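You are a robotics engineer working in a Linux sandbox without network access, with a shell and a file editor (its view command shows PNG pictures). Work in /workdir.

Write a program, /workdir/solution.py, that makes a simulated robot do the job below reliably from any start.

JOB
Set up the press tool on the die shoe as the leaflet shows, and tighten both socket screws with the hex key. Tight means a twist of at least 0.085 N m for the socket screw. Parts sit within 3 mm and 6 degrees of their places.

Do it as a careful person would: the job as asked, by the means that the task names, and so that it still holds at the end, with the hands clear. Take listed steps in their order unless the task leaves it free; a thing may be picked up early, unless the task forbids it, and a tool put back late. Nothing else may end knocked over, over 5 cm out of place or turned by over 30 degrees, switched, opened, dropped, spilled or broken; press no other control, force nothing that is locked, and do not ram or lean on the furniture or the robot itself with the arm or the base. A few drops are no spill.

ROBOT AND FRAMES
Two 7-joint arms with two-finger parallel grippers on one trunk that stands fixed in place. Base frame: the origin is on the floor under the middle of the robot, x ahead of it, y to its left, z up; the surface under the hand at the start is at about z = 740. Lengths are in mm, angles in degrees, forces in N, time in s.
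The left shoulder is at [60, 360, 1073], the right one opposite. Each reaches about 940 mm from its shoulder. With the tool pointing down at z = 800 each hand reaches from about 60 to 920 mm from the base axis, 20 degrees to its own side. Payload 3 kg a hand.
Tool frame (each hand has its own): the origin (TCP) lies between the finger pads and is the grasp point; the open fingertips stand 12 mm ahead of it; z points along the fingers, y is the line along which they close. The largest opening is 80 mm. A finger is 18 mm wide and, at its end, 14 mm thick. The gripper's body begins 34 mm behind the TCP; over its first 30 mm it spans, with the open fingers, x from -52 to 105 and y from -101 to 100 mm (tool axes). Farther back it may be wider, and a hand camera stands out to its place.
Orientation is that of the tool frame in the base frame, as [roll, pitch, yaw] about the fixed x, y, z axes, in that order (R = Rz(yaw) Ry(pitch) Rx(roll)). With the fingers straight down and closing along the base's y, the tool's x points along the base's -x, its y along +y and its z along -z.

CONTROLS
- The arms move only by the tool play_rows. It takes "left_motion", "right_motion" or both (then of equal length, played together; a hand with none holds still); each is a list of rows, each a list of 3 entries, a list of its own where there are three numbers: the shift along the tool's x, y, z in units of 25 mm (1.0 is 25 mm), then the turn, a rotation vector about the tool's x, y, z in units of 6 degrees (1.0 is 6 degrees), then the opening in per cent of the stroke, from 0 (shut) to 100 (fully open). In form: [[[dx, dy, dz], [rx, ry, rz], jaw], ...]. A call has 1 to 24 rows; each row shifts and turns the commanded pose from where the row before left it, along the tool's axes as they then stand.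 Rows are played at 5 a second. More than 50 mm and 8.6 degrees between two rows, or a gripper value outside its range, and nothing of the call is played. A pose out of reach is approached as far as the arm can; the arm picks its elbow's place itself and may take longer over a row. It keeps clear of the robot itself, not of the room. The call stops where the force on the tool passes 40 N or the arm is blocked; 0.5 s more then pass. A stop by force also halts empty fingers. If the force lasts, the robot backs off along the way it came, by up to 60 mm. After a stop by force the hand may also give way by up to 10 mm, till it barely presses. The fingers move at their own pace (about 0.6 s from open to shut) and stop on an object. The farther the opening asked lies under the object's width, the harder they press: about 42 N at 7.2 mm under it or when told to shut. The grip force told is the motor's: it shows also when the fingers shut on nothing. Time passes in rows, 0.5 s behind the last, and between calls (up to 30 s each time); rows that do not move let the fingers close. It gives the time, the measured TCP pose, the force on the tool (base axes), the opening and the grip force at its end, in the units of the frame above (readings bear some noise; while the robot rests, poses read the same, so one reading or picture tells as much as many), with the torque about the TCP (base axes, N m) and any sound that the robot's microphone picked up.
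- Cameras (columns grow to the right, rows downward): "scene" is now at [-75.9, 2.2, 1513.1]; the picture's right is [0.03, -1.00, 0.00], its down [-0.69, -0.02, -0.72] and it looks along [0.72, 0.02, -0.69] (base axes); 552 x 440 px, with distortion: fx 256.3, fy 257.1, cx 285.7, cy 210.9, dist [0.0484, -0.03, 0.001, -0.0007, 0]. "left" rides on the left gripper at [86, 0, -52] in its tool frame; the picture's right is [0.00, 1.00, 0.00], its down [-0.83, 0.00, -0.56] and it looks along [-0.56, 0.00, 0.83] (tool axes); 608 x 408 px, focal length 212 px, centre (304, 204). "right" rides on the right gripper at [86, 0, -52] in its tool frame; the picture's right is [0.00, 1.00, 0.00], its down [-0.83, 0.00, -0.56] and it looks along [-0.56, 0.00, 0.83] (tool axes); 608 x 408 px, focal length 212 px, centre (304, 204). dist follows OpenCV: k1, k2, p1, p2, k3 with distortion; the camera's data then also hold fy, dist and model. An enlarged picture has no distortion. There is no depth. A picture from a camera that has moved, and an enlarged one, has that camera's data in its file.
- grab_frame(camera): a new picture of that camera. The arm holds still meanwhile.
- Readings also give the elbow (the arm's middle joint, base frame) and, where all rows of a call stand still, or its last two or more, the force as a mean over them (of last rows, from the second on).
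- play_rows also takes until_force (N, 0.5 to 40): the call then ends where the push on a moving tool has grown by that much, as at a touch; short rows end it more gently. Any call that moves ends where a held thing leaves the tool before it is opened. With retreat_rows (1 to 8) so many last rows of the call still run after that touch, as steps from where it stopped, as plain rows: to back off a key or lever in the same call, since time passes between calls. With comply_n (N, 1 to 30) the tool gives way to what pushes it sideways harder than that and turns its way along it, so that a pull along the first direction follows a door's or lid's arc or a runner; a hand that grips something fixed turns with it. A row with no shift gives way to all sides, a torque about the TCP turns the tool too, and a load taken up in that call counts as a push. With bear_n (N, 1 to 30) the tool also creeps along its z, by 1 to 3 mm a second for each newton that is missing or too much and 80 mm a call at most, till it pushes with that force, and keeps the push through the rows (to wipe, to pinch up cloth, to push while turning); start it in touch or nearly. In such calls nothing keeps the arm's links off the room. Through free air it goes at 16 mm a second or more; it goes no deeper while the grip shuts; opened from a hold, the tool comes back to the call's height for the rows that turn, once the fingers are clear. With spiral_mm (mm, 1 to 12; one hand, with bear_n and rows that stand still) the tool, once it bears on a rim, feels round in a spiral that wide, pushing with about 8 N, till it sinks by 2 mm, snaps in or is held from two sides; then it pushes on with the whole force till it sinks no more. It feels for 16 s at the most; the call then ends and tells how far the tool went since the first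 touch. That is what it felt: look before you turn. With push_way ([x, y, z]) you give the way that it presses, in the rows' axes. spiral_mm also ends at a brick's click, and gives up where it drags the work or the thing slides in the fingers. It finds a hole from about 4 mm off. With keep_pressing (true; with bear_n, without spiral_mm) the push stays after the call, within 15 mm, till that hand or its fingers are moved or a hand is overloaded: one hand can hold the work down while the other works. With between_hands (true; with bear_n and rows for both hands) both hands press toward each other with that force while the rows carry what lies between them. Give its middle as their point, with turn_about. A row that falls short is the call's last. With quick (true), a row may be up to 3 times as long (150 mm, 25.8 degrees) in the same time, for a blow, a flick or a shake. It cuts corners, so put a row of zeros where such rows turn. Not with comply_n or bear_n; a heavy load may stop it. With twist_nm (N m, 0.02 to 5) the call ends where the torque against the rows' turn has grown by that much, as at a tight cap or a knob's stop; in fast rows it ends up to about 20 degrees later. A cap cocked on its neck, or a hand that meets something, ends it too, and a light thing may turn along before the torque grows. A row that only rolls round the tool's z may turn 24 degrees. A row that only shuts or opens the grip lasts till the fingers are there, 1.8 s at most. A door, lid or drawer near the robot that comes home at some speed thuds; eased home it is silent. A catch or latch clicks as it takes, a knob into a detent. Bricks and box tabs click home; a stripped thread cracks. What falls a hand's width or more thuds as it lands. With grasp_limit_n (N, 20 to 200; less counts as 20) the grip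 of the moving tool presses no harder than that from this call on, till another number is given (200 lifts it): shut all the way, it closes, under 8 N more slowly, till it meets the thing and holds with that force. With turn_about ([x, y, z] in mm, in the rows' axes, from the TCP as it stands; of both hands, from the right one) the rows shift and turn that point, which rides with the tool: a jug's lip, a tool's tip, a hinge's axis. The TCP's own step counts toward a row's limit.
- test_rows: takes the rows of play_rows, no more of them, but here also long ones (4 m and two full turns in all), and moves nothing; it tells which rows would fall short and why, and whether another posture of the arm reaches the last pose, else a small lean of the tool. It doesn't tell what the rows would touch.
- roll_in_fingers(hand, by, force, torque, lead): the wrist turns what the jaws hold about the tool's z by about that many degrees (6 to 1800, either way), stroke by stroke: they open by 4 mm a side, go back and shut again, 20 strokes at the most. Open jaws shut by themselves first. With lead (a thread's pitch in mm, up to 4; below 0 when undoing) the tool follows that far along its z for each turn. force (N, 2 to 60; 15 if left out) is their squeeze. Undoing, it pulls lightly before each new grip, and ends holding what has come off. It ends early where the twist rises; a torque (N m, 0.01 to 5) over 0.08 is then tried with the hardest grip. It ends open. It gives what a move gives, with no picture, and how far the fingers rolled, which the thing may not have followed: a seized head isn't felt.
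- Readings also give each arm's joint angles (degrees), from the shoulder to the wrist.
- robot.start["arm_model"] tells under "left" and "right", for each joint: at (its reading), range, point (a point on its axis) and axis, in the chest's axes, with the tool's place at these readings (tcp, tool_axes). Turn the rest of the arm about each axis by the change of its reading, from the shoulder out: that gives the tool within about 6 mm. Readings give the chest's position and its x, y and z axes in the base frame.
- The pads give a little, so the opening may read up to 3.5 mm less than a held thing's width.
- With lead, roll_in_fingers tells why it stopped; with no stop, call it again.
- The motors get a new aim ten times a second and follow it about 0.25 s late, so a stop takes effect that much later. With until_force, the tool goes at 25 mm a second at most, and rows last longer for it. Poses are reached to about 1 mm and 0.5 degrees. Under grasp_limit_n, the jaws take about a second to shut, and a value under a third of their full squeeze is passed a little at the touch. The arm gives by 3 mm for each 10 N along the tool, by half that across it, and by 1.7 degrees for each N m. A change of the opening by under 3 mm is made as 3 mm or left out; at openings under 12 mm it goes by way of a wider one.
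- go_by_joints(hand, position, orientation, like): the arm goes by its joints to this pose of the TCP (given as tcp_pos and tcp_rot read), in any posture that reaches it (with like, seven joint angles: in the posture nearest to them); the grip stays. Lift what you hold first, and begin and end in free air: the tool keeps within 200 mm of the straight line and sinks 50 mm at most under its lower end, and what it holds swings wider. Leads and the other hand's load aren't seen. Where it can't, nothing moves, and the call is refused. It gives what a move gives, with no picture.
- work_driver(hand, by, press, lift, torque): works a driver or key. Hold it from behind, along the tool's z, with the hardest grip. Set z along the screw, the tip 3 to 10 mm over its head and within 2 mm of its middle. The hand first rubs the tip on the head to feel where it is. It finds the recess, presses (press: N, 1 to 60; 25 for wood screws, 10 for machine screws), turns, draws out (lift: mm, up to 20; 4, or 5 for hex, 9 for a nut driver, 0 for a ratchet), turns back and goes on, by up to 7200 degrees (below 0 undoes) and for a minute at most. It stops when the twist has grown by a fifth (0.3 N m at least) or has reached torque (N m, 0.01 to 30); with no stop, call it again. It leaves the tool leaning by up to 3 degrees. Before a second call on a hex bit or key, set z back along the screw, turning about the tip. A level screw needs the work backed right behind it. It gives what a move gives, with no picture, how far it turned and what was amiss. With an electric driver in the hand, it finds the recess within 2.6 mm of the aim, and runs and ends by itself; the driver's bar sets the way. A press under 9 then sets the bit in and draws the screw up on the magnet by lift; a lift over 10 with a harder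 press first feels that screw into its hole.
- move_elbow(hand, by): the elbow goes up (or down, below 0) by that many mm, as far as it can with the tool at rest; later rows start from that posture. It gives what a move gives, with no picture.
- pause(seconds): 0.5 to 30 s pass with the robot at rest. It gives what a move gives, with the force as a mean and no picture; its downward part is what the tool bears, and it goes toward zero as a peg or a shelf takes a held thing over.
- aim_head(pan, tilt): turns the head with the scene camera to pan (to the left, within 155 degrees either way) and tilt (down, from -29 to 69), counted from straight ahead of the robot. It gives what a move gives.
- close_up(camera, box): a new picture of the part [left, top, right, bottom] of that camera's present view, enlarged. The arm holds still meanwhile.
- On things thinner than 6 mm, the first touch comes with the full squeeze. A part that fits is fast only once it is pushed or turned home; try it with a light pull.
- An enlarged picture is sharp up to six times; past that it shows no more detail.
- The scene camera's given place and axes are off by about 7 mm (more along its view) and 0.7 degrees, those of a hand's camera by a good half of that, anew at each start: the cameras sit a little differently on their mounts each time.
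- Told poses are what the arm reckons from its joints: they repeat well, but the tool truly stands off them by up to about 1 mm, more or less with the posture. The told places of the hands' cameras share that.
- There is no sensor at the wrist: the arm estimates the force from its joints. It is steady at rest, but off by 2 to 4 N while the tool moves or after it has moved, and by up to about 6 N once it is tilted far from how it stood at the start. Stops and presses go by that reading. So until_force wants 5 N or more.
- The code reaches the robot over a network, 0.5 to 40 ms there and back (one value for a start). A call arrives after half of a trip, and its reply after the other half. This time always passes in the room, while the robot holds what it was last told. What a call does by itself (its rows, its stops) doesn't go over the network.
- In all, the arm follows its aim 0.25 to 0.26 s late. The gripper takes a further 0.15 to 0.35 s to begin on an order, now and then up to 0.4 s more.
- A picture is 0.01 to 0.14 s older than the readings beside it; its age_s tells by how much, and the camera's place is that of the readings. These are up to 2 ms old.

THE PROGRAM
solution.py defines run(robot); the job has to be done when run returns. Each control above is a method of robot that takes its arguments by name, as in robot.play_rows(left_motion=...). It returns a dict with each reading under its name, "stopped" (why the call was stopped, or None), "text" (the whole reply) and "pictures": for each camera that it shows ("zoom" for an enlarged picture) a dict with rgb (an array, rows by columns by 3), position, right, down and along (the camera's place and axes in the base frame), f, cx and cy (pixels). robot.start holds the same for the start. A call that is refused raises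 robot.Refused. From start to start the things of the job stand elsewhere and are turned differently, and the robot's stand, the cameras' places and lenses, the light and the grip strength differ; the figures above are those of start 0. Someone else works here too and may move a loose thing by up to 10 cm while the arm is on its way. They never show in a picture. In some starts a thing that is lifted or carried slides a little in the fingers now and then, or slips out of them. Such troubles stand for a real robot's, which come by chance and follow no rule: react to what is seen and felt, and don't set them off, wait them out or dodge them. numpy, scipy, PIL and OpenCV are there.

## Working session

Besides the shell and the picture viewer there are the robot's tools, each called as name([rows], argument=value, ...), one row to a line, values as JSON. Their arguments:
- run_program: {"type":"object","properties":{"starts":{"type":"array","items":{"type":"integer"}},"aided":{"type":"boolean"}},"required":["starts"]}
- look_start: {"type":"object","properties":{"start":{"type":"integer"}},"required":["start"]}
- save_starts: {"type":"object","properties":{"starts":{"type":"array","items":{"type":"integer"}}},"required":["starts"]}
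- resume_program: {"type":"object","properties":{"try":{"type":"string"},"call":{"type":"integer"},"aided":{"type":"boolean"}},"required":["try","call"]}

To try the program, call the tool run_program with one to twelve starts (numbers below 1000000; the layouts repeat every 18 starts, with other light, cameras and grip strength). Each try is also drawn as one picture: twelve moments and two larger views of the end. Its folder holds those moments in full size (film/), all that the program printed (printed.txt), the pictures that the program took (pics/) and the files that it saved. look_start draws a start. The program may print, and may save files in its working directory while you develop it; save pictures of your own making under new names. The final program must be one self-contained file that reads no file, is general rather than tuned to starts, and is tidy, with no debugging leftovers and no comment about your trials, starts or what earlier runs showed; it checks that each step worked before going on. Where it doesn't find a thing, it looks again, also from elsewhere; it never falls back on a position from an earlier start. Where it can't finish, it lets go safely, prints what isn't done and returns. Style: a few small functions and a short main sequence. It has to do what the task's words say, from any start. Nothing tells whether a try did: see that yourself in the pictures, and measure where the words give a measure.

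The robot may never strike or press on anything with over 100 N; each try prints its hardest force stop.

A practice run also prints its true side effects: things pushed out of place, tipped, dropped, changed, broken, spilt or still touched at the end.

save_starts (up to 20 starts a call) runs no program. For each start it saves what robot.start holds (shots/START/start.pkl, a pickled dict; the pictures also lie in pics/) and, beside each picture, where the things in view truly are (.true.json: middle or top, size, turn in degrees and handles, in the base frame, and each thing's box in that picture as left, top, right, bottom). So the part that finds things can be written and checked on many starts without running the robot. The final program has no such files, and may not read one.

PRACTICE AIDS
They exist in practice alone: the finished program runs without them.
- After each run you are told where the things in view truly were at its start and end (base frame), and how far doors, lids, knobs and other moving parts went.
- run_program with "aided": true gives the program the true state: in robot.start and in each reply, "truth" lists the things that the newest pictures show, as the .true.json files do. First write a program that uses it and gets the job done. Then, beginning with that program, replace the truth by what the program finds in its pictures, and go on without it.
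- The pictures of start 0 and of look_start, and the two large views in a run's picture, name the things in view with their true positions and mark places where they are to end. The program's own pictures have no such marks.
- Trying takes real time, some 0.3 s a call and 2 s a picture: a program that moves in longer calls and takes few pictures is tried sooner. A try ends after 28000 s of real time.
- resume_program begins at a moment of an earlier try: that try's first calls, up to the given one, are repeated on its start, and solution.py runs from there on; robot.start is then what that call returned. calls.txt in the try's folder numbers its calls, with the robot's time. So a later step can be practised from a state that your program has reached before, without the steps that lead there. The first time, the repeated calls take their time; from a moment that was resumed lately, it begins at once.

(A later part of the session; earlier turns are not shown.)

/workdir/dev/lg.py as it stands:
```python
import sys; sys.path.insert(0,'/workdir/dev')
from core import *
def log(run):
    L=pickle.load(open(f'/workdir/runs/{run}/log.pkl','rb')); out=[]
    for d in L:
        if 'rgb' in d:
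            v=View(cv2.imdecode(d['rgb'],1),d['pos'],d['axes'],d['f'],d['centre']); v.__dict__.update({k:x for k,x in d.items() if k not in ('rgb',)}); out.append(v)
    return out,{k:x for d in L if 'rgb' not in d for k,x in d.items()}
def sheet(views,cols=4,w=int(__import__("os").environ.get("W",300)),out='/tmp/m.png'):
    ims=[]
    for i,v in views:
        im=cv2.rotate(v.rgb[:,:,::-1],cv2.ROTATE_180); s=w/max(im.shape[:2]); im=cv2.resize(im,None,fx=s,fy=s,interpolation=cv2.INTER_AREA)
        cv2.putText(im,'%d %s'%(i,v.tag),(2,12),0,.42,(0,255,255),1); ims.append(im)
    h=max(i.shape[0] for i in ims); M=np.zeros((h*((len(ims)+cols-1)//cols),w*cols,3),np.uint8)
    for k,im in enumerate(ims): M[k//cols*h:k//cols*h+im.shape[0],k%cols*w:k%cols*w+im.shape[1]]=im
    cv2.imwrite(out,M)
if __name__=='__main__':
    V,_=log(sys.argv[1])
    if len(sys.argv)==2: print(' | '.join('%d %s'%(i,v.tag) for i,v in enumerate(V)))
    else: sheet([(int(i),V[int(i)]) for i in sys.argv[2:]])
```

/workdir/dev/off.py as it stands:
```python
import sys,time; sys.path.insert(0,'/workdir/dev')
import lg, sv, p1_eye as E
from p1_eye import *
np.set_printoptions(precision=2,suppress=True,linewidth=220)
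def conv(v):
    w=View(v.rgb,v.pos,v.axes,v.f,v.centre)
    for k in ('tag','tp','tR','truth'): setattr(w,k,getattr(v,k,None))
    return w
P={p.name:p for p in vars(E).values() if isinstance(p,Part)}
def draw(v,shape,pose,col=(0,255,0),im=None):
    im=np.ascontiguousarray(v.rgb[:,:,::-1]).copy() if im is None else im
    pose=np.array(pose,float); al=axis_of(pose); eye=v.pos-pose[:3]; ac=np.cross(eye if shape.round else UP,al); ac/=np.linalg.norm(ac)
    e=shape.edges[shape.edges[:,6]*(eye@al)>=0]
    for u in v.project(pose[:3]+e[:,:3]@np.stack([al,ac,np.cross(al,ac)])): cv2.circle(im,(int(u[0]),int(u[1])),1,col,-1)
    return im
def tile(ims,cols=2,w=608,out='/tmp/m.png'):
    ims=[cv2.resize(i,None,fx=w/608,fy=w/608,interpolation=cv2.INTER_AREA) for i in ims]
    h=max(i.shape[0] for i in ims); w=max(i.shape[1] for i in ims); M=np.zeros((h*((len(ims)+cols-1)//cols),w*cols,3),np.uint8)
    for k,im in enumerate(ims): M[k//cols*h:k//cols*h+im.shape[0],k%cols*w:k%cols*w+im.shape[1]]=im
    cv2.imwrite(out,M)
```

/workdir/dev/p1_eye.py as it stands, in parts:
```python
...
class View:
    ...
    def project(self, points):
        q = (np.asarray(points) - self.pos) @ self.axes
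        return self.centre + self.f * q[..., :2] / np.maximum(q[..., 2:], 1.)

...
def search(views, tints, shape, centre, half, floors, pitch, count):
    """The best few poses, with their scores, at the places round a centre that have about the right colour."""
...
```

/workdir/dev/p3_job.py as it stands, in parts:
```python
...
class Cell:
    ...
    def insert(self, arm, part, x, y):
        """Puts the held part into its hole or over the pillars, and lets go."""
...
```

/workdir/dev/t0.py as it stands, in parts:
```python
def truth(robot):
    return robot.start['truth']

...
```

View /tmp/m.png

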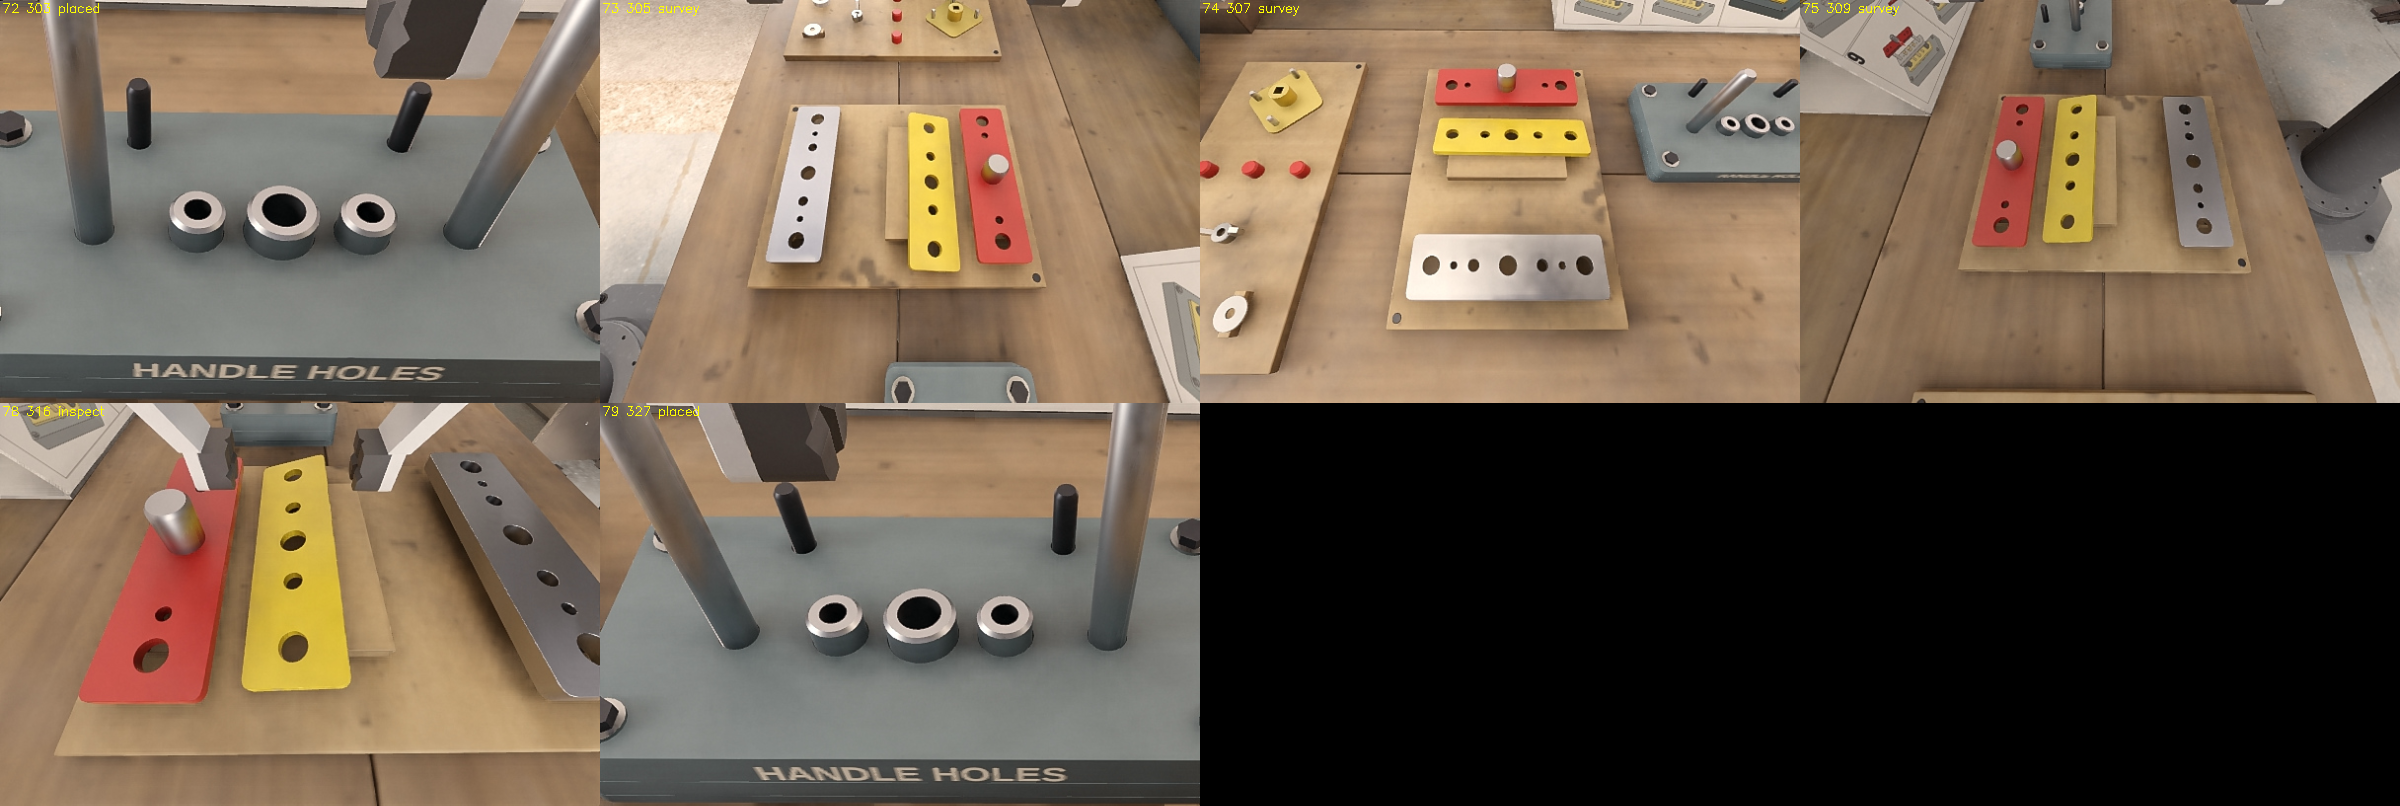

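```bash
cd /workdir && grep -v " q \| TRUE" runs/036_start7/log.txt | cut -c1-170 | awk '/stripper plate/{f=1} f' | head -135
```

```text
== 279 t 438.5 ('stripper plate', 0, 0)
   290 survey [700.41 260.51 791.  ] [([704.0, 260.0, 765.0, 270.0, 0.0], 0.73)] 11
   295 inspect [703.59 260.38 764.86 270.16   0.  ] [('stripper plate', [703.6, 260.9, 764.9, 270.3, 0.1], 0.65)]
   295 grasp left [703.53 265.93 772.37] 270.2545170039979 58
   301 STOP stopped in row 10 (left hand): the held thing left the tool; the commanded pose is now the measured one 
stripper plate: it slipped out of the fingers; looking again
   307 placed [ 0.45 -0.09 -5.19 -1.61 -1.11] 0.19
   317 survey [737.3  45.  791. ] [([577.0, 91.0, 743.0, 64.0, 0.0], 0.69)] 11
   323 inspect [576.68  91.46 743.47  63.65   0.  ] [('stripper plate', [576.3, 91.0, 742.3, 64.0, -0.2], 0.69)]
   323 grasp left [578.53  95.5  749.76] 243.98108107600038 58
   326 grasp left [574.14  86.51 749.76] 63.98108107600038 58
   332 grasp left [578.53  95.5  749.76] 243.98108107600038 48
   338 grasp left [574.14  86.51 749.76] 63.98108107600038 48
stripper plate: the fingers meet something beside the stripper plate; looking again
   349 placed [-0.11  0.23 -4.61 -1.75 -1.47] 0.19
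   360 survey [573.9  87.3 791. ] [([576.0, 91.0, 743.0, 244.0, 0.0], 0.72)] 11
   366 inspect [576.06  91.5  743.37 243.67   0.  ] [('stripper plate', [576.4, 91.1, 742.2, 424.0, -0.1], 0.68)]
   366 grasp left [578.61  95.58 749.66] 603.9522945825261 58
   369 grasp left [574.22  86.6  749.66] 423.95229458252606 58
   375 grasp left [578.61  95.58 749.66] 603.9522945825261 48
   381 grasp left [574.22  86.6  749.66] 423.95229458252606 48
stripper plate: the fingers meet something beside the stripper plate; looking again
   392 placed [ 0.61 -0.06 -5.69 -1.18 -0.72] 0.20
   402 survey [574.4  87.  791. ] [([576.0, 91.0, 743.0, 244.0, 0.0], 0.72)] 11
   409 inspect [576.18  91.38 743.43 243.64   0.  ] [('stripper plate', [576.4, 91.1, 742.6, 424.0, -0.2], 0.69)]
   409 grasp left [578.54  95.61 750.06] 604.0019984818797 58
   416 STOP stopped in row 9 (left hand): the held thing left the tool; the commanded pose is now the measured one 
stripper plate: it slipped out of the fingers; looking again
   422 placed [ 0.09  0.21  0.57 -0.21 -0.25] 0.44
== 422 t 792.6 ('die spring', 0, 58)
   430 inspect [ 775.19 -268.49  780.97    0.     90.  ] [('die spring', [775.2, -269.3, 781.0, 0.0, 90.0], 0.57)]
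   430 grasp right [ 775.22 -269.33  798.83] 90 35.0
   439 slide -0.22 -1.25 0.39 0.39
   441 aim [0.73 0.12 3.43]
   442 in [  0.32  -0.48 -64.06] -0.1
   448 placed [-0.17 -0.09 -0.96  0.    0.  ] 0.43
== 448 t 830.4 ('die spring', 0, -58)
   453 inspect [ 844.88 -130.55  781.59    0.     90.  ] [('die spring', [845.0, -130.8, 780.8, 0.0, 90.0], 0.6)]
   453 grasp right [ 845.05 -130.8   798.68] 60 35.0
   461 slide 0.54 1.0 0.32 0.32
   463 aim [-0.15 -0.    3.25]
   464 in [  0.04  -0.02 -64.16] -0.2
   470 placed [ 0.08 -0.03 -0.72  0.    0.  ] 0.42
== 470 t 860.3 ('punch plate', 0, 0)
   478 inspect [618.72 260.07 767.04 270.24   0.  ] [('punch plate', [618.8, 259.9, 766.7, 270.3, 0.5], 0.68)]
   478 grasp left [618.8  264.91 771.72] 270.28921772892727 58
   484 STOP stopped in row 8 (left hand): the held thing left the tool; the commanded pose is now the measured one 
punch plate: it slipped out of the fingers; looking again
   490 placed [ 6.72 -7.07 -3.06 -2.75 -1.99] 0.14
   498 survey [698.6 105.6 791. ] [([643.0, 137.0, 753.0, 258.0, 0.0], 0.36)] 8
   503 inspect [642.81 136.84 753.02 258.1    0.  ] [('punch plate', [643.0, 137.0, 753.3, 436.4, 6.1], 0.66)]
   503 grasp left [644.13 141.91 758.3 ] 616.446127679946 58
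   511 aim [-0.41 -0.03  2.88]
   512 in [  0.59   0.08 -41.52] 1.1
   518 placed [ 0.45  1.14 -0.24 -0.11 -0.07] 0.58
== 518 t 950.6 ('small punch', 0, 26)
   526 inspect [ 661.4  -202.45  770.78    0.     90.  ] [('small punch', [661.5, -202.2, 769.8, 0.0, 90.0], 0.51)]
   526 grasp right [ 661.47 -202.17  799.85] 90 27.0
   536 slide 0.23 -0.25 0.35 0.35
   536 hole [ 0.14  0.6  -0.36] 0.57
   538 aim [-0.14  0.02  3.  ]
   539 in [ 0.16  0.32 -1.2 ] 42.4
   544 slide 0.17 0.0 0.42 0.42
   544 hole [ 0.72  0.89 -0.43] 0.72
   546 aim [0.28 0.33 3.07]
   547 in [ 0.48  0.53 -1.13] 42.4
   548 STOP None ['stops so far: 1, the hardest at 40 N']
   548 spiral [ 0.57  0.83 -3.33]
   554 slide -0.19 4.0 0.05 -0.00
   554 hole [ 0.6   1.   -0.21] 0.63
   556 aim [-0.31  0.12  2.26]
   557 in [ 1.09 -0.06 -3.34] 40.4
   558 STOP stopped in row 4 (right hand): it sank and bears again, or is held from two sides; the commanded pose is now the measured one ['stops so far: 1, the hardest a
   558 spiral [  1.51  -1.82 -21.32]
   560 bear [  1.7   -1.33 -21.43] 22.4
   567 placed [-1.52  1.59  9.32  0.    0.  ] 0.08
   575 survey [738.18  47.3  791.  ] [([662.0, -148.0, 771.0, 0.0, 90.0], 0.4), ([869.0, 103.0, 748.0, 78.0, 0.0], 0.23)] 9
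   580 inspect [ 661.56 -147.85  771.49    0.     90.  ] [('small punch', [661.2, -148.0, 770.7, 0.0, 90.0], 0.45)]
   580 grasp right [ 661.24 -147.99  800.68] 90 27.0
   592 slide 0.22 4.75 0.08 0.03
   592 hole [ 1.07  0.51 -0.6 ] 0.70
   594 aim [0.13 0.01 2.58]
   595 in [ 0.03  0.11 -4.22] 39.2
   600 slide 0.25 4.5 0.10 0.02
   600 hole [ 1.03  0.35 -0.31] 0.63
   602 aim [-0.23 -0.12  3.09]
   603 in [ 0.36 -0.12 -4.31] 39.4
   604 STOP stopped in row 4 (right hand): it sank and bears again, or is held from two sides; the commanded pose is now the measured one ['stops so far: 1, the hardest a
   604 spiral [ -0.83  -3.2  -21.7 ]
   606 bear [ -0.74  -2.71 -21.7 ] 22.0
   613 placed [-1.38 -0.55  7.81  0.    0.  ] 0.09
   621 survey [738.18  44.5  791.  ] [([870.0, 105.0, 747.0, 77.0, 0.0], 0.23)] 8
   627 inspect [870.34 104.96 747.18  76.79   0.  ] [('small punch', [865.6, 103.2, 746.3, 258.3, -2.0], 0.11)]
   638 survey [ 699.95 -214.49  791.  ] [] 7
   647 survey [ 699.95 -214.49  791.  ] [([810.0, -311.0, 834.0, 185.0, 0.0], 0.22), ([841.0, -316.0, 831.0, -0.0, 0.0], 0.22)] 9
   652 inspect [ 809.72 -310.91  833.75  184.78    0.  ] [('small punch', [806.4, -309.0, 839.1, 180.2, -3.3], 0.18)]
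   657 inspect [ 840.79 -316.24  830.58   -0.07    0.  ] [('small punch', [838.0, -317.0, 828.6, 0.0, 0.0], 0.14)]
   665 survey [700.18  20.51 791.  ] [([881.0, 110.0, 744.0, 76.0, 0.0], 0.22)] 8
   669 SHORT , approached as far as the arm can: row 1 (row 1: the arm is stretched; short by 4.0 mm and 0.0 degrees)
   673 SHORT , approached as far as the arm can: row 1 (row 1: the arm is stretched; short by 4.0 mm and 0.0 degrees)
   675 inspect [881.14 109.75 743.73  75.78   0.  ] [('small punch', [880.2, 107.2, 744.6, 76.1, 1.5], 0.06)]
   686 survey [700.41 260.51 791.  ] [] 7
   695 survey [ 558.05 -109.35  791.  ] [([720.0, -89.0, 828.0, -0.0, 0.0], 0.22)] 9
   700 inspect [719.65 -89.32 827.88  -0.21   0.  ] [('small punch', [722.3, -90.7, 832.8, 0.1, 0.1], 0.12)]
   712 survey [558.3  150.65 791.  ] [([715.0, 78.0, 774.0, 90.0, 0.0], 0.21)] 10
   717 inspect [714.94  77.98 774.5   90.14   0.  ] [('small punch', [712.0, 80.2, 773.8, 266.3, 2.7], 0.04)]
   728 survey [ 557.8  -369.35  791.  ] [] 9
Not finished, the small punch is not in sight. Not fitted: ['small punch', 'small punch', 'large punch', 'shank plate', 'socket screw', 'socket screw']; screws not tight.
END 729 1378.5
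```

```bash
cd /workdir && grep -v " q " runs/036_start8/log.txt | cut -c1-170 | awk '/small punch/{f=1} f' | head -110
```

```text
== 376 t 609.3 ('small punch', 0, 26)
   384 inspect [ 610.69 -202.73  768.81    0.     90.  ] [('small punch', [611.3, -202.4, 770.2, 0.0, 90.0], 0.54)]
   384 grasp right [ 611.3  -202.36  800.2 ] 90 27.0
   388 STOP stopped in row 5 (right hand): the held thing left the tool; the commanded pose is now the measured one 
small punch: it slipped out of the fingers; looking again
   396 placed [1.9  0.83 2.63 0.   0.  ] 0.06
   407 survey [ 610.5 -202.3  791. ] [([611.0, -147.0, 769.0, 0.0, 90.0], 0.4), ([611.0, -203.0, 769.0, 0.0, 90.0], 0.39)] 10
   412 inspect [ 610.69 -147.24  768.89    0.     90.  ] [('small punch', [610.9, -148.1, 771.6, 0.0, 90.0], 0.43)]
   412 grasp right [ 610.86 -148.15  801.62] 65 27.0
   416 STOP stopped in row 6 (right hand): the held thing left the tool; the commanded pose is now the measured one 
small punch: it slipped out of the fingers; looking again
   424 placed [ 0.99 -1.24  3.4   0.    0.  ] 0.05
   436 survey [ 611.  -148.7  791. ] [([611.0, -148.0, 769.0, 0.0, 90.0], 0.41), ([612.0, -203.0, 769.0, 0.0, 90.0], 0.38), ([679.0, -59.0, 789.0, 0.0, 90.0], 0.2)] 11
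   441 inspect [ 610.95 -147.9   768.86    0.     90.  ] [('small punch', [611.2, -147.8, 770.8, 0.0, 90.0], 0.5)]
   441 grasp right [ 611.2  -147.79  800.82] 90 27.0
   449 TRUE in hand small punch [-1.  -0.2 32. ] 0 w 11.8
   451 TRUE in hand small punch [-0.7  0.2 32. ] 0 w 11.8
   451 slide -0.32 0.5 0.31 0.31
   451 hole [ 0.45  0.98 -0.1 ] 0.77
   453 aim [-0.11  0.45  3.42]
   454 in [-0.31  0.75  1.32] 45.2
   457 TRUE in hand small punch [-0.9  0.  31.9] 1 w 11.8
   459 TRUE in hand small punch [-0.3 -0.3 32.1] 0 w 11.8
   459 slide -0.40 0.25 0.32 0.32
   459 hole [ 0.7   1.27 -0.46] 0.77
   461 aim [ 0.54 -0.24  4.08]
   462 in [ -0.06  -0.14 -41.12] 2.4
   463 bear [ -0.06  -0.05 -41.12] 2.4
   470 placed [-0.63  1.84  0.23  0.    0.  ] 0.61
== 470 t 769.3 ('small punch', 0, -26)
   475 inspect [ 611.51 -203.03  769.17    0.     90.  ] [('small punch', [611.5, -202.8, 770.6, 0.0, 90.0], 0.5)]
   475 grasp right [ 611.52 -202.79  800.56] 90 27.0
   483 TRUE in hand small punch [ 0.5  0.1 29.2] 0 w 11.8
   485 TRUE in hand small punch [ 0.3  0.3 29.7] 1 w 11.8
   485 slide -0.10 -0.5 0.37 0.37
   485 hole [ 0.36  1.41 -0.81] 0.78
   487 aim [-0.5  -0.88  3.28]
   488 in [-0.1  -0.48  0.08] 43.3
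   491 TRUE in hand small punch [ 0.8 -0.3 28.9] 1 w 11.8
   493 TRUE in hand small punch [ 1.2  0.3 30.6] 1 w 12.0
   493 slide -0.52 0.0 0.37 0.37
   493 hole [ 0.14  1.77 -0.67] 0.73
   495 aim [-0.37 -0.54  3.24]
   496 in [-0.17 -0.14  0.44] 43.8
   497 STOP None []
   497 spiral [ 0.41  1.46 -4.16]
   501 TRUE in hand small punch [ 1.7  0.6 25.4] 6 w 12.0
   503 TRUE in hand small punch [ 2.2  0.5 25.1] 6 w 12.0
   503 slide -0.02 1.75 0.06 0.06
   503 hole [ 0.43  1.29 -0.73] 0.71
   505 aim [0.13 0.13 2.9 ]
   506 in [ 0.23  0.63 -4.1 ] 39.2
   507 STOP None []
   507 spiral [ 2.13  0.93 -8.7 ]
   511 TRUE in hand small punch [ 3.4  0.6 20.3] 10 w 12.0
   513 TRUE in hand small punch [ 3.   0.2 20.2] 10 w 12.0
   513 slide 0.68 -1.5 -0.01 -0.01
   513 hole [ 1.62  0.89 -0.64] 0.49
   515 aim [0.14 0.53 2.01]
   516 in [ 0.64  0.73 -9.19] 34.2
   517 STOP stopped in row 4 (right hand): it sank and bears again, or is held from two sides; the commanded pose is now the measured one ['stopped in row 4 (right hand):
   517 spiral [  4.73   2.43 -16.59]
   519 bear [  5.43   2.94 -19.49] 23.9
   525 placed [0.57 1.68 2.4  0.   0.  ] 0.07
   533 survey [688.   -2.8 791. ] [([835.0, 81.0, 745.0, 76.0, 0.0], 0.28), ([696.0, -3.0, 827.0, 92.0, 0.0], 0.27)] 9
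   540 inspect [834.74  80.69 745.27  76.32   0.  ] [('small punch', [836.7, 74.0, 747.5, 77.7, 5.3], 0.11)]
   546 inspect [696.28  -2.53 826.59  91.78   0.  ] [('small punch', [696.6, -7.3, 824.6, 92.8, 3.8], 0.41)]
   546 grasp right [696.59  -7.29 830.79] 92.7960702803608 27.0
   549 grasp right [696.59  -7.29 830.79] 92.7960702803608 17.0
   552 grasp right [702.58  -6.99 830.79] 182.7960702803608 66
   556 grasp right [702.58  -6.99 830.79] 182.7960702803608 56
small punch: the fingers meet something beside the small punch; looking again
   565 placed [-1.29  3.56  6.25  0.    0.  ] 0.09
   573 survey [688.   -6.8 791. ] [([699.0, -11.0, 828.0, 91.0, 0.0], 0.39), ([836.0, 81.0, 747.0, 77.0, 0.0], 0.27)] 10
   577 inspect [698.77 -10.85 828.07  91.22   0.  ] [('small punch', [699.2, -9.9, 828.0, 91.6, 2.2], 0.55)]
   577 grasp right [699.23  -9.92 834.15] 91.58707582548178 27.0
   590 inspect [538.    19.05 898.     0.    90.  ] [('small punch', [537.3, 15.0, 894.3, 0.0, 90.0], 0.33)]
   590 grasp left [537.32  15.01 924.32] -90 25.0
   600 TRUE in hand small punch [ 2.9  0.6 28.2] 3 w 11.8
   602 TRUE in hand small punch [ 3.1 -0.2 28. ] 3 w 11.8
   602 slide 0.13 -0.75 0.34 0.34
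   602 hole [-1.08 -0.55 -0.95] 0.72
   604 aim [ 0.39 -0.13  2.07]
   605 in [ 0.49 -0.14 -1.93] 41.1
   608 TRUE in hand small punch [ 2.6  0.2 28.6] 3 w 11.8
   610 TRUE in hand small punch [ 3.  -0.1 28.6] 4 w 11.8
   610 slide 0.16 -0.5 0.30 0.30
   610 hole [-1.12 -0.56 -0.8 ] 0.70
   612 aim [-0.76 -0.14  2.42]
   613 in [-0.36 -0.64 -1.88] 41.3
   614 STOP None []
   614 spiral [ 0.54 -0.53 -6.28]
   618 TRUE in hand small punch [ 6.1 -0.1 22.2] 15 w 12.0
   620 TRUE in hand small punch [ 6.1  0.3 22.2] 15 w 12.0
   620 slide 0.06 -1.25 0.04 0.04
   620 hole [-0.92 -0.59 -1.01] 0.54
   622 aim [ 0.34 -0.1   2.53]
   623 in [ 0.24 -0.3  -8.17] 34.8
   624 STOP stopped in row 4 (left hand): it sank and bears again, or is held from two sides; the commanded pose is now the measured one ['stopped in row 4 (left hand): i
   624 spiral [  0.94   0.79 -25.86]
   626 bear [  1.23   0.39 -26.16] 16.8
   633 placed [-3.87  0.8   6.22  0.    0.  ] 0.12
   643 survey [688.  -7. 791.] [([836.0, 81.0, 747.0, 76.0, 0.0], 0.29)] 8
   650 inspect [836.38  80.84 746.74  76.32   0.  ] [('small punch', [836.1, 79.1, 751.4, 76.7, 3.7], 0.04)]
   661 survey [ 651.3  -215.33  791.  ] [] 9
   670 survey [ 651.3  -215.33  791.  ] [([782.0, -309.0, 833.0, -1.0, 0.0], 0.32)] 9
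   675 inspect [ 781.5  -309.13  833.47   -0.8     0.  ] [('small punch', [784.9, -311.7, 830.0, 2.0, 3.7], 0.17)]
   684 survey [650.    19.67 791.  ] [([820.0, 76.0, 778.0, 71.0, 0.0], 0.33)] 10
   691 inspect [820.37  75.83 778.17  70.99   0.  ] [('small punch', [817.2, 73.3, 781.2, 75.4, 3.9], 0.24)]
   700 survey [648.67 259.66 791.  ] [] 10
```

```bash
cd /workdir && python3 - <<'E'
import glob,re,collections
D=collections.defaultdict(list)
for f in sorted(glob.glob('runs/036_*/log.txt')+glob.glob('runs/028_start[45]/log.txt')):
    cur=None
    for l in open(f):
        if l.startswith('=='):
            m=re.search(r"\('([^']*)'",l); cur=m and m.group(1); D[cur].append([f[5:8]+f[14:15]])
        elif cur:
            w=l.split()
            if len(w)>1 and w[1] in('in','bear','spiral','press'):
                n=re.findall(r'-?\d+\.?\d*',l.split('[')[1].split(']')[0]); D[cur][-1].append(w[1][0]+'%.1f'%float(n[2]))
for k,v in D.items():
    print(k); print('   ',' | '.join(' '.join(x) for x in v))
E
grep "^==" runs/036_start3/log.txt; tail -1 runs/036_start3/log.txt
```

```text
small die button
    0284 i-6.5 b-8.5 p-6.2 | 0284 i-4.9 b-7.7 p-7.5 | 0285 i-0.2 b-6.8 p-6.4 | 0285 i-0.6 b-6.7 p-9.2 | 0362 i-1.0 b-5.9 p-7.0 | 0362 i-5.0 b-8.3 p-5.9 | 0363 i-3.3 b-7.4 p-7.3 | 0363 i-1.5 b-6.7 p-9.0 | 0366 i-3.5 b-7.2 p-7.0 | 0366 i-0.7 b-12.8 | 0367 i-3.9 b-6.8 p-7.1 | 0367 i-1.3 b-9.1 p-5.6 | 0368 i-3.8 b-6.7 p-9.3 | 0368 i-3.6 b-8.0 p-7.9 | 0369 i-4.3 b-6.2 p-8.1 | 0369 i-4.8 b-8.6 p-5.4
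large die button
    0284 i-0.8 b-6.1 p-8.7 | 0285 i-0.7 b-6.9 p-7.1 | 0362 i-3.1 b-6.4 p-7.1 | 0363 i-0.7 i-0.1 s-5.0 b-6.2 p-7.4 | 0366 i-0.3 b-6.8 p-6.3 | 0367 i-0.9 b-8.6 p-6.5 | 0368 i-2.7 b-6.8 p-9.0 | 0369 i-5.3 b-7.5 p-5.6
gauge pin
    0284 i-13.8 | 0284 i-14.6 | 0285 i-14.2 | 0285 i-13.4 | 0362 i-14.0 | 0362 i-14.3 | 0363 i-12.1 b-13.8 | 0363 i-13.9 | 0366 i-13.7 b-13.7 | 0366 i-14.5 | 0367 i-13.8 b-13.8 | 0367 i-14.4 | 0368 i-14.1 | 0368 i-14.2 | 0369 i-13.0 | 0369 i-13.9
guide pillar
    0284 i-22.6 | 0284 i-23.0 | 0285 i-23.2 | 0285 i-24.3 | 0362 i-22.9 b-23.6 | 0362 i-23.3 | 0363 i-23.9 | 0363 i-23.1 | 0366 i-22.8 | 0366 i-22.2 | 0367 i-23.8 | 0367 i-22.9 | 0368 i-22.6 | 0368 i-22.9 | 0369 i-22.8 | 0369 i-23.3
stripper plate
    0284 i-75.3 b-75.5 | 0285 i-77.1 | 0362 | 0363 i-76.7 | 0366 i-75.8 b-76.0 | 0367 | 0368 i-72.8 b-72.9 | 0369 i-75.8 b-75.8
die spring
    0284 i-64.5 | 0284 i-64.0 | 0285 i-63.7 | 0285 i-64.0 | 0363 i-63.7 | 0363 i-63.8 | 0366 i-64.4 | 0366 i-64.6 | 0367 i-64.1 | 0367 i-64.2 | 0368 i-63.6 | 0368 i-64.4 | 0369 i-64.4 | 0369 i-64.7
punch plate
    0284 i-41.7 | 0285 i-42.6 | 0363 i-42.0 | 0366 i-41.1 | 0367 i-41.5 | 0368 i-42.5 | 0369 i-41.5
small punch
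    0284 i-2.0 i-1.2 s-43.8 | 0284 i-43.3 | 0285 i-0.6 i-42.8 | 0285 i-42.9 | 0363 i-43.4 | 0363 i-43.2 | 0366 i-42.7 | 0366 i-1.2 i-43.4 | 0367 i-1.2 i-1.1 s-3.3 i-3.3 s-21.3 b-21.4 i-4.2 i-4.3 s-21.7 b-21.7 | 0368 i1.3 i-41.1 b-41.1 | 0368 i0.1 i0.4 s-4.2 i-4.1 s-8.7 i-9.2 s-16.6 b-19.5 i-1.9 i-1.9 s-6.3 i-8.2 s-25.9 b-26.2 | 0369 i-43.5 | 0369 i-43.4
large punch
    0284 i-43.1 | 0285 i-43.0 | 0363 i-43.0 | 0366 i-1.9 i-43.3 | 0369 i-43.3
shank plate
    0284 i-22.7 | 0285 i-22.8 | 0363 i-23.2 | 0366 i-22.5 | 0369 i-22.8
socket screw
    0284 i-16.4 | 0284 i-16.9 | 0285 i0.6 i-18.1 | 0285 i-17.9 | 0363 i-16.8 | 0363 i-16.7 | 0366 i-16.7 b-16.7 | 0366 i-14.9 b-15.1 | 0369 i-16.4 b-16.5 | 0369 i-17.8
None
    0284 | 0285 | 0363 | 0366 | 0369
== 32 t 52.6 ('small die button', 0, 26)
== 81 t 137.9 ('small die button', 0, -26)
== 122 t 207.3 ('large die button', 0, 0)
== 173 t 290.6 ('gauge pin', 40, 45)
== 212 t 348.2 ('gauge pin', 40, -45)
== 236 t 383.2 ('guide pillar', 0, 58)
== 260 t 417.0 ('guide pillar', 0, -58)
== 284 t 450.8 ('stripper plate', 0, 0)
== 315 t 518.0 ('die spring', 0, 58)
== 339 t 554.2 ('die spring', 0, -58)
== 361 t 585.6 ('punch plate', 0, 0)
== 384 t 622.4 ('small punch', 0, 26)
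== 414 t 666.3 ('small punch', 0, -26)
== 439 t 703.3 ('large punch', 0, 0)
== 463 t 738.8 ('shank plate', 0, 0)
== 486 t 775.3 ('socket screw', 0, 41)
== 513 t 815.5 ('socket screw', 0, -41)
== 538 t 855.3 ()
END 745 1302.6
```

```bash
cd /workdir && python3 dev/lg.py 036_start3 | tr '|' '\n' | awk '{print $1,$2,$3}' | head -24 | tr '\n' ';'; W=600 python3 - <<'E'
import sys; sys.path.insert(0,'dev')
import lg
V,_=lg.log('036_start3')
idx=[i for i,v in enumerate(V) if 'survey' in v.tag][:4]
lg.sheet([(i,V[i]) for i in idx],cols=2,w=608)
E
```

```text
0 3 find_shoe;1 8 calibrate;2 10 calibrate;3 12 calibrate;4 14 calibrate;5 16 calibrate;6 23 calibrate;7 25 calibrate;8 27 calibrate;9 29 calibrate;10 32 calibrate;11 36 survey;12 38 survey;13 40 survey;14 42 survey;15 44 inspect;16 47 inspect;17 55 sight;18 57 sight;19 67 placed;20 69 placed;21 79 placed;22 81 placed;23 84 inspect;
```

View /tmp/m.png

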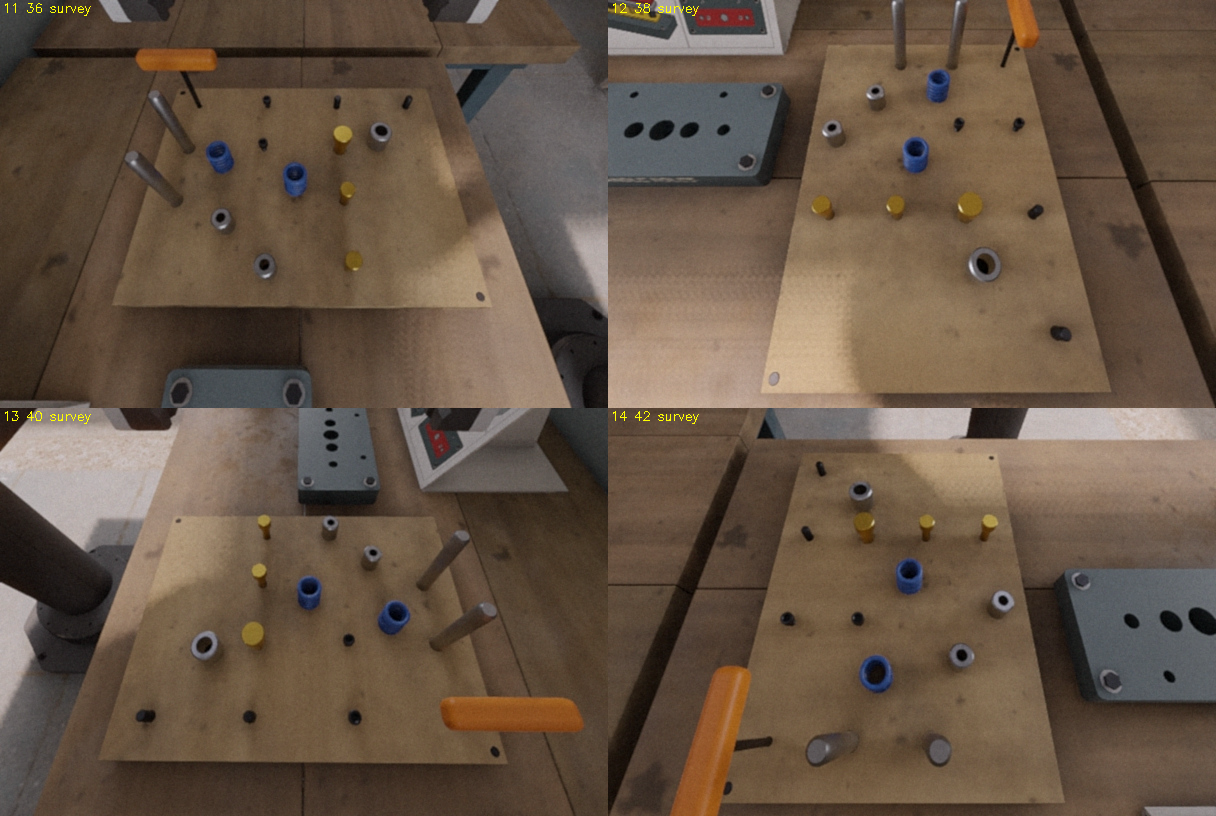

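```bash
cd /workdir && cat > dev/ortho.py <<'E'
import sys; sys.path.insert(0,'/workdir/dev')
import lg, cv2, numpy as np
from off import conv
def ortho(v,z,x0,x1,y0,y1,s=1.5):
    X,Y=np.meshgrid(np.arange(x1,x0,-1/s),np.arange(y1,y0,-1/s),indexing='ij')
    u=conv(v).project(np.dstack([X,Y,np.full(X.shape,z)]))
    return cv2.remap(v.rgb[:,:,::-1],(u-.5).astype(np.float32),None,cv2.INTER_LINEAR)
def grid(im,x0,x1,y0,y1,s,ox=0,oy=0,st=50):
    for x in range(int(np.ceil((x0-ox)/st))*st,int(x1-ox),st):
        r=int((x1-ox-x)*s); cv2.line(im,(0,r),(im.shape[1],r),(255,255,0),1); cv2.putText(im,str(x),(2,r-2),0,.4,(0,255,255),1)
    for y in range(int(np.ceil((y0-oy)/st))*st,int(y1-oy),st):
        c=int((y1-oy-y)*s); cv2.line(im,(c,0),(c,im.shape[0]),(255,255,0),1); cv2.putText(im,str(y),(c+2,10),0,.4,(0,255,255),1)
    return im
E
python3 - <<'E'
import sys; sys.path.insert(0,'/workdir/dev')
from ortho import *
V,_=lg.log('036_start3'); S=(738,-30)
b=(S[0]-230,S[0]+170,S[1]-400,S[1]-80)
a=grid(sum(ortho(V[i],766,*b).astype(float) for i in (12,13)).__truediv__(2).astype(np.uint8),*b,1.5,*S)
V,_=lg.log('036_start2'); S=(738,20)
b=(S[0]-230,S[0]+170,S[1]+80,S[1]+400)
c=[grid((sum(ortho(V[i],z,*b).astype(float) for i in (73,75))/2).astype(np.uint8),*b,1.5,*S) for z in (744,762)]
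cv2.imwrite('/tmp/m.png',np.hstack([a]+c))
E
```

```text
(no output)
```

View /tmp/m.png

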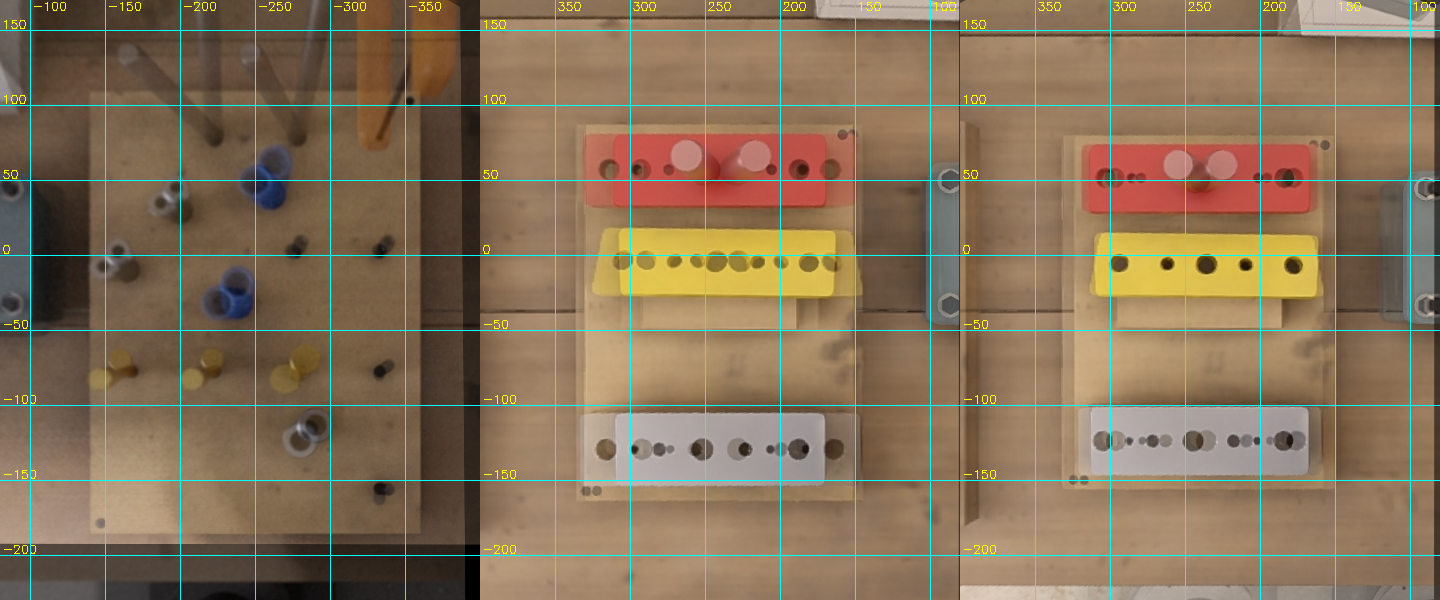

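```bash
cd /workdir && python3 - <<'E'
import glob,re,collections
D=collections.defaultdict(list);I=collections.defaultdict(list)
for f in sorted(glob.glob('runs/036_*/log.txt')+glob.glob('runs/028_*/log.txt')):
    cur=None
    for l in open(f):
        if l.startswith('=='):
            m=re.search(r"\('([^']*)'",l); cur=m and m.group(1)
        elif cur:
            w=l.split()
            if len(w)>1 and w[1]=='placed': D[cur].append(float(w[-1]))
            if len(w)>1 and w[1]=='inspect': I[cur].append(max(float(x) for x in re.findall(r'\], (-?\d\.\d+)\)',l)))
for k,v in D.items(): print(k,'placed',' '.join('%d'%(100*x) for x in sorted(v))); print('     insp',' '.join('%d'%(100*x) for x in sorted(I[k])))
E
cat runs/036_start7/printed.txt | head -20; python3 - <<'E'
import sys; sys.path.insert(0,'/workdir/dev')
import lg
V,_=lg.log('036_start8'); print(V[12].truth[0])
E
```

```text
small die button placed 32 33 36 38 38 39 39 39 41 41 42 42 44 45 47 47 48 48 49 51 53 54 56 56 56 56 57 57 57 60 60 62 62 62 62 63 63 63 64 64 64 65 65 65 65 65 67
     insp 0 46 53 53 56 57 59 60 61 61 62 63 64 64 64 65 66 67 68 68 68 69 73
large die button placed 42 44 47 47 52 56 59 60 60 61 61 64 66 68 69 70
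     insp 52 59 61 61 62 63 67 68
gauge pin placed 47 50 51 53 54 54 55 56 56 56 57 59 59 60 60 60
     insp 48 51 51 53 53 54 54 55 55 57 57 59 59 60 60 60 60 60 61 61 61 62 63
guide pillar placed 42 43 44 44 44 45 45 47 48 49 53 53 54 54 54 55
     insp 50 55 56 56 56 56 56 56 57 57 59 59 59 59 60 60
stripper plate placed 19 19 19 20 20 20 20 21 21 41 44 47 47 48 51 53
     insp 41 42 43 43 43 56 57 59 61 61 64 64 65 68 69 69
die spring placed 36 37 40 41 41 41 42 42 43 43 43 44 44 44
     insp 49 50 51 51 52 56 56 56 57 60 60 60 60 61
punch plate placed 14 48 50 55 56 56 57 63
     insp 59 61 62 62 66 68 70 71
small punch placed 5 6 7 8 9 9 12 52 54 55 61 66 66 67 68 71 71 74
     insp 1 4 4 6 7 11 11 12 14 17 18 18 24 33 41 43 45 46 48 49 49 49 50 50 50 51 51 53 54 54 54 55
large punch placed 53 61 64 71 71
     insp 45 50 50 51 52
shank plate placed 43 44 49 51 52
     insp 60 60 62 63 67
socket screw placed 40 44 46 46 46 50 50 51 53 53
     insp 30 44 44 48 48 50 51 51 52 53 55
stripper plate: it slipped out of the fingers; looking again
stripper plate: the fingers meet something beside the stripper plate; looking again
stripper plate: the fingers meet something beside the stripper plate; looking again
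stripper plate: it slipped out of the fingers; looking again
punch plate: it slipped out of the fingers; looking again
Not finished, the small punch is not in sight. Not fitted: ['small punch', 'small punch', 'large punch', 'shank plate', 'socket screw', 'socket screw']; screws not tight.
END 729 1378.5
{'name': 'large die button', 'centre': [679.0, -223.0, 778.0], 'size': [22.0, 22.0, 24.0], 'yaw': 167.0, 'tilt': 0, 'foot_top_z': [766.0, 790.0]}
```

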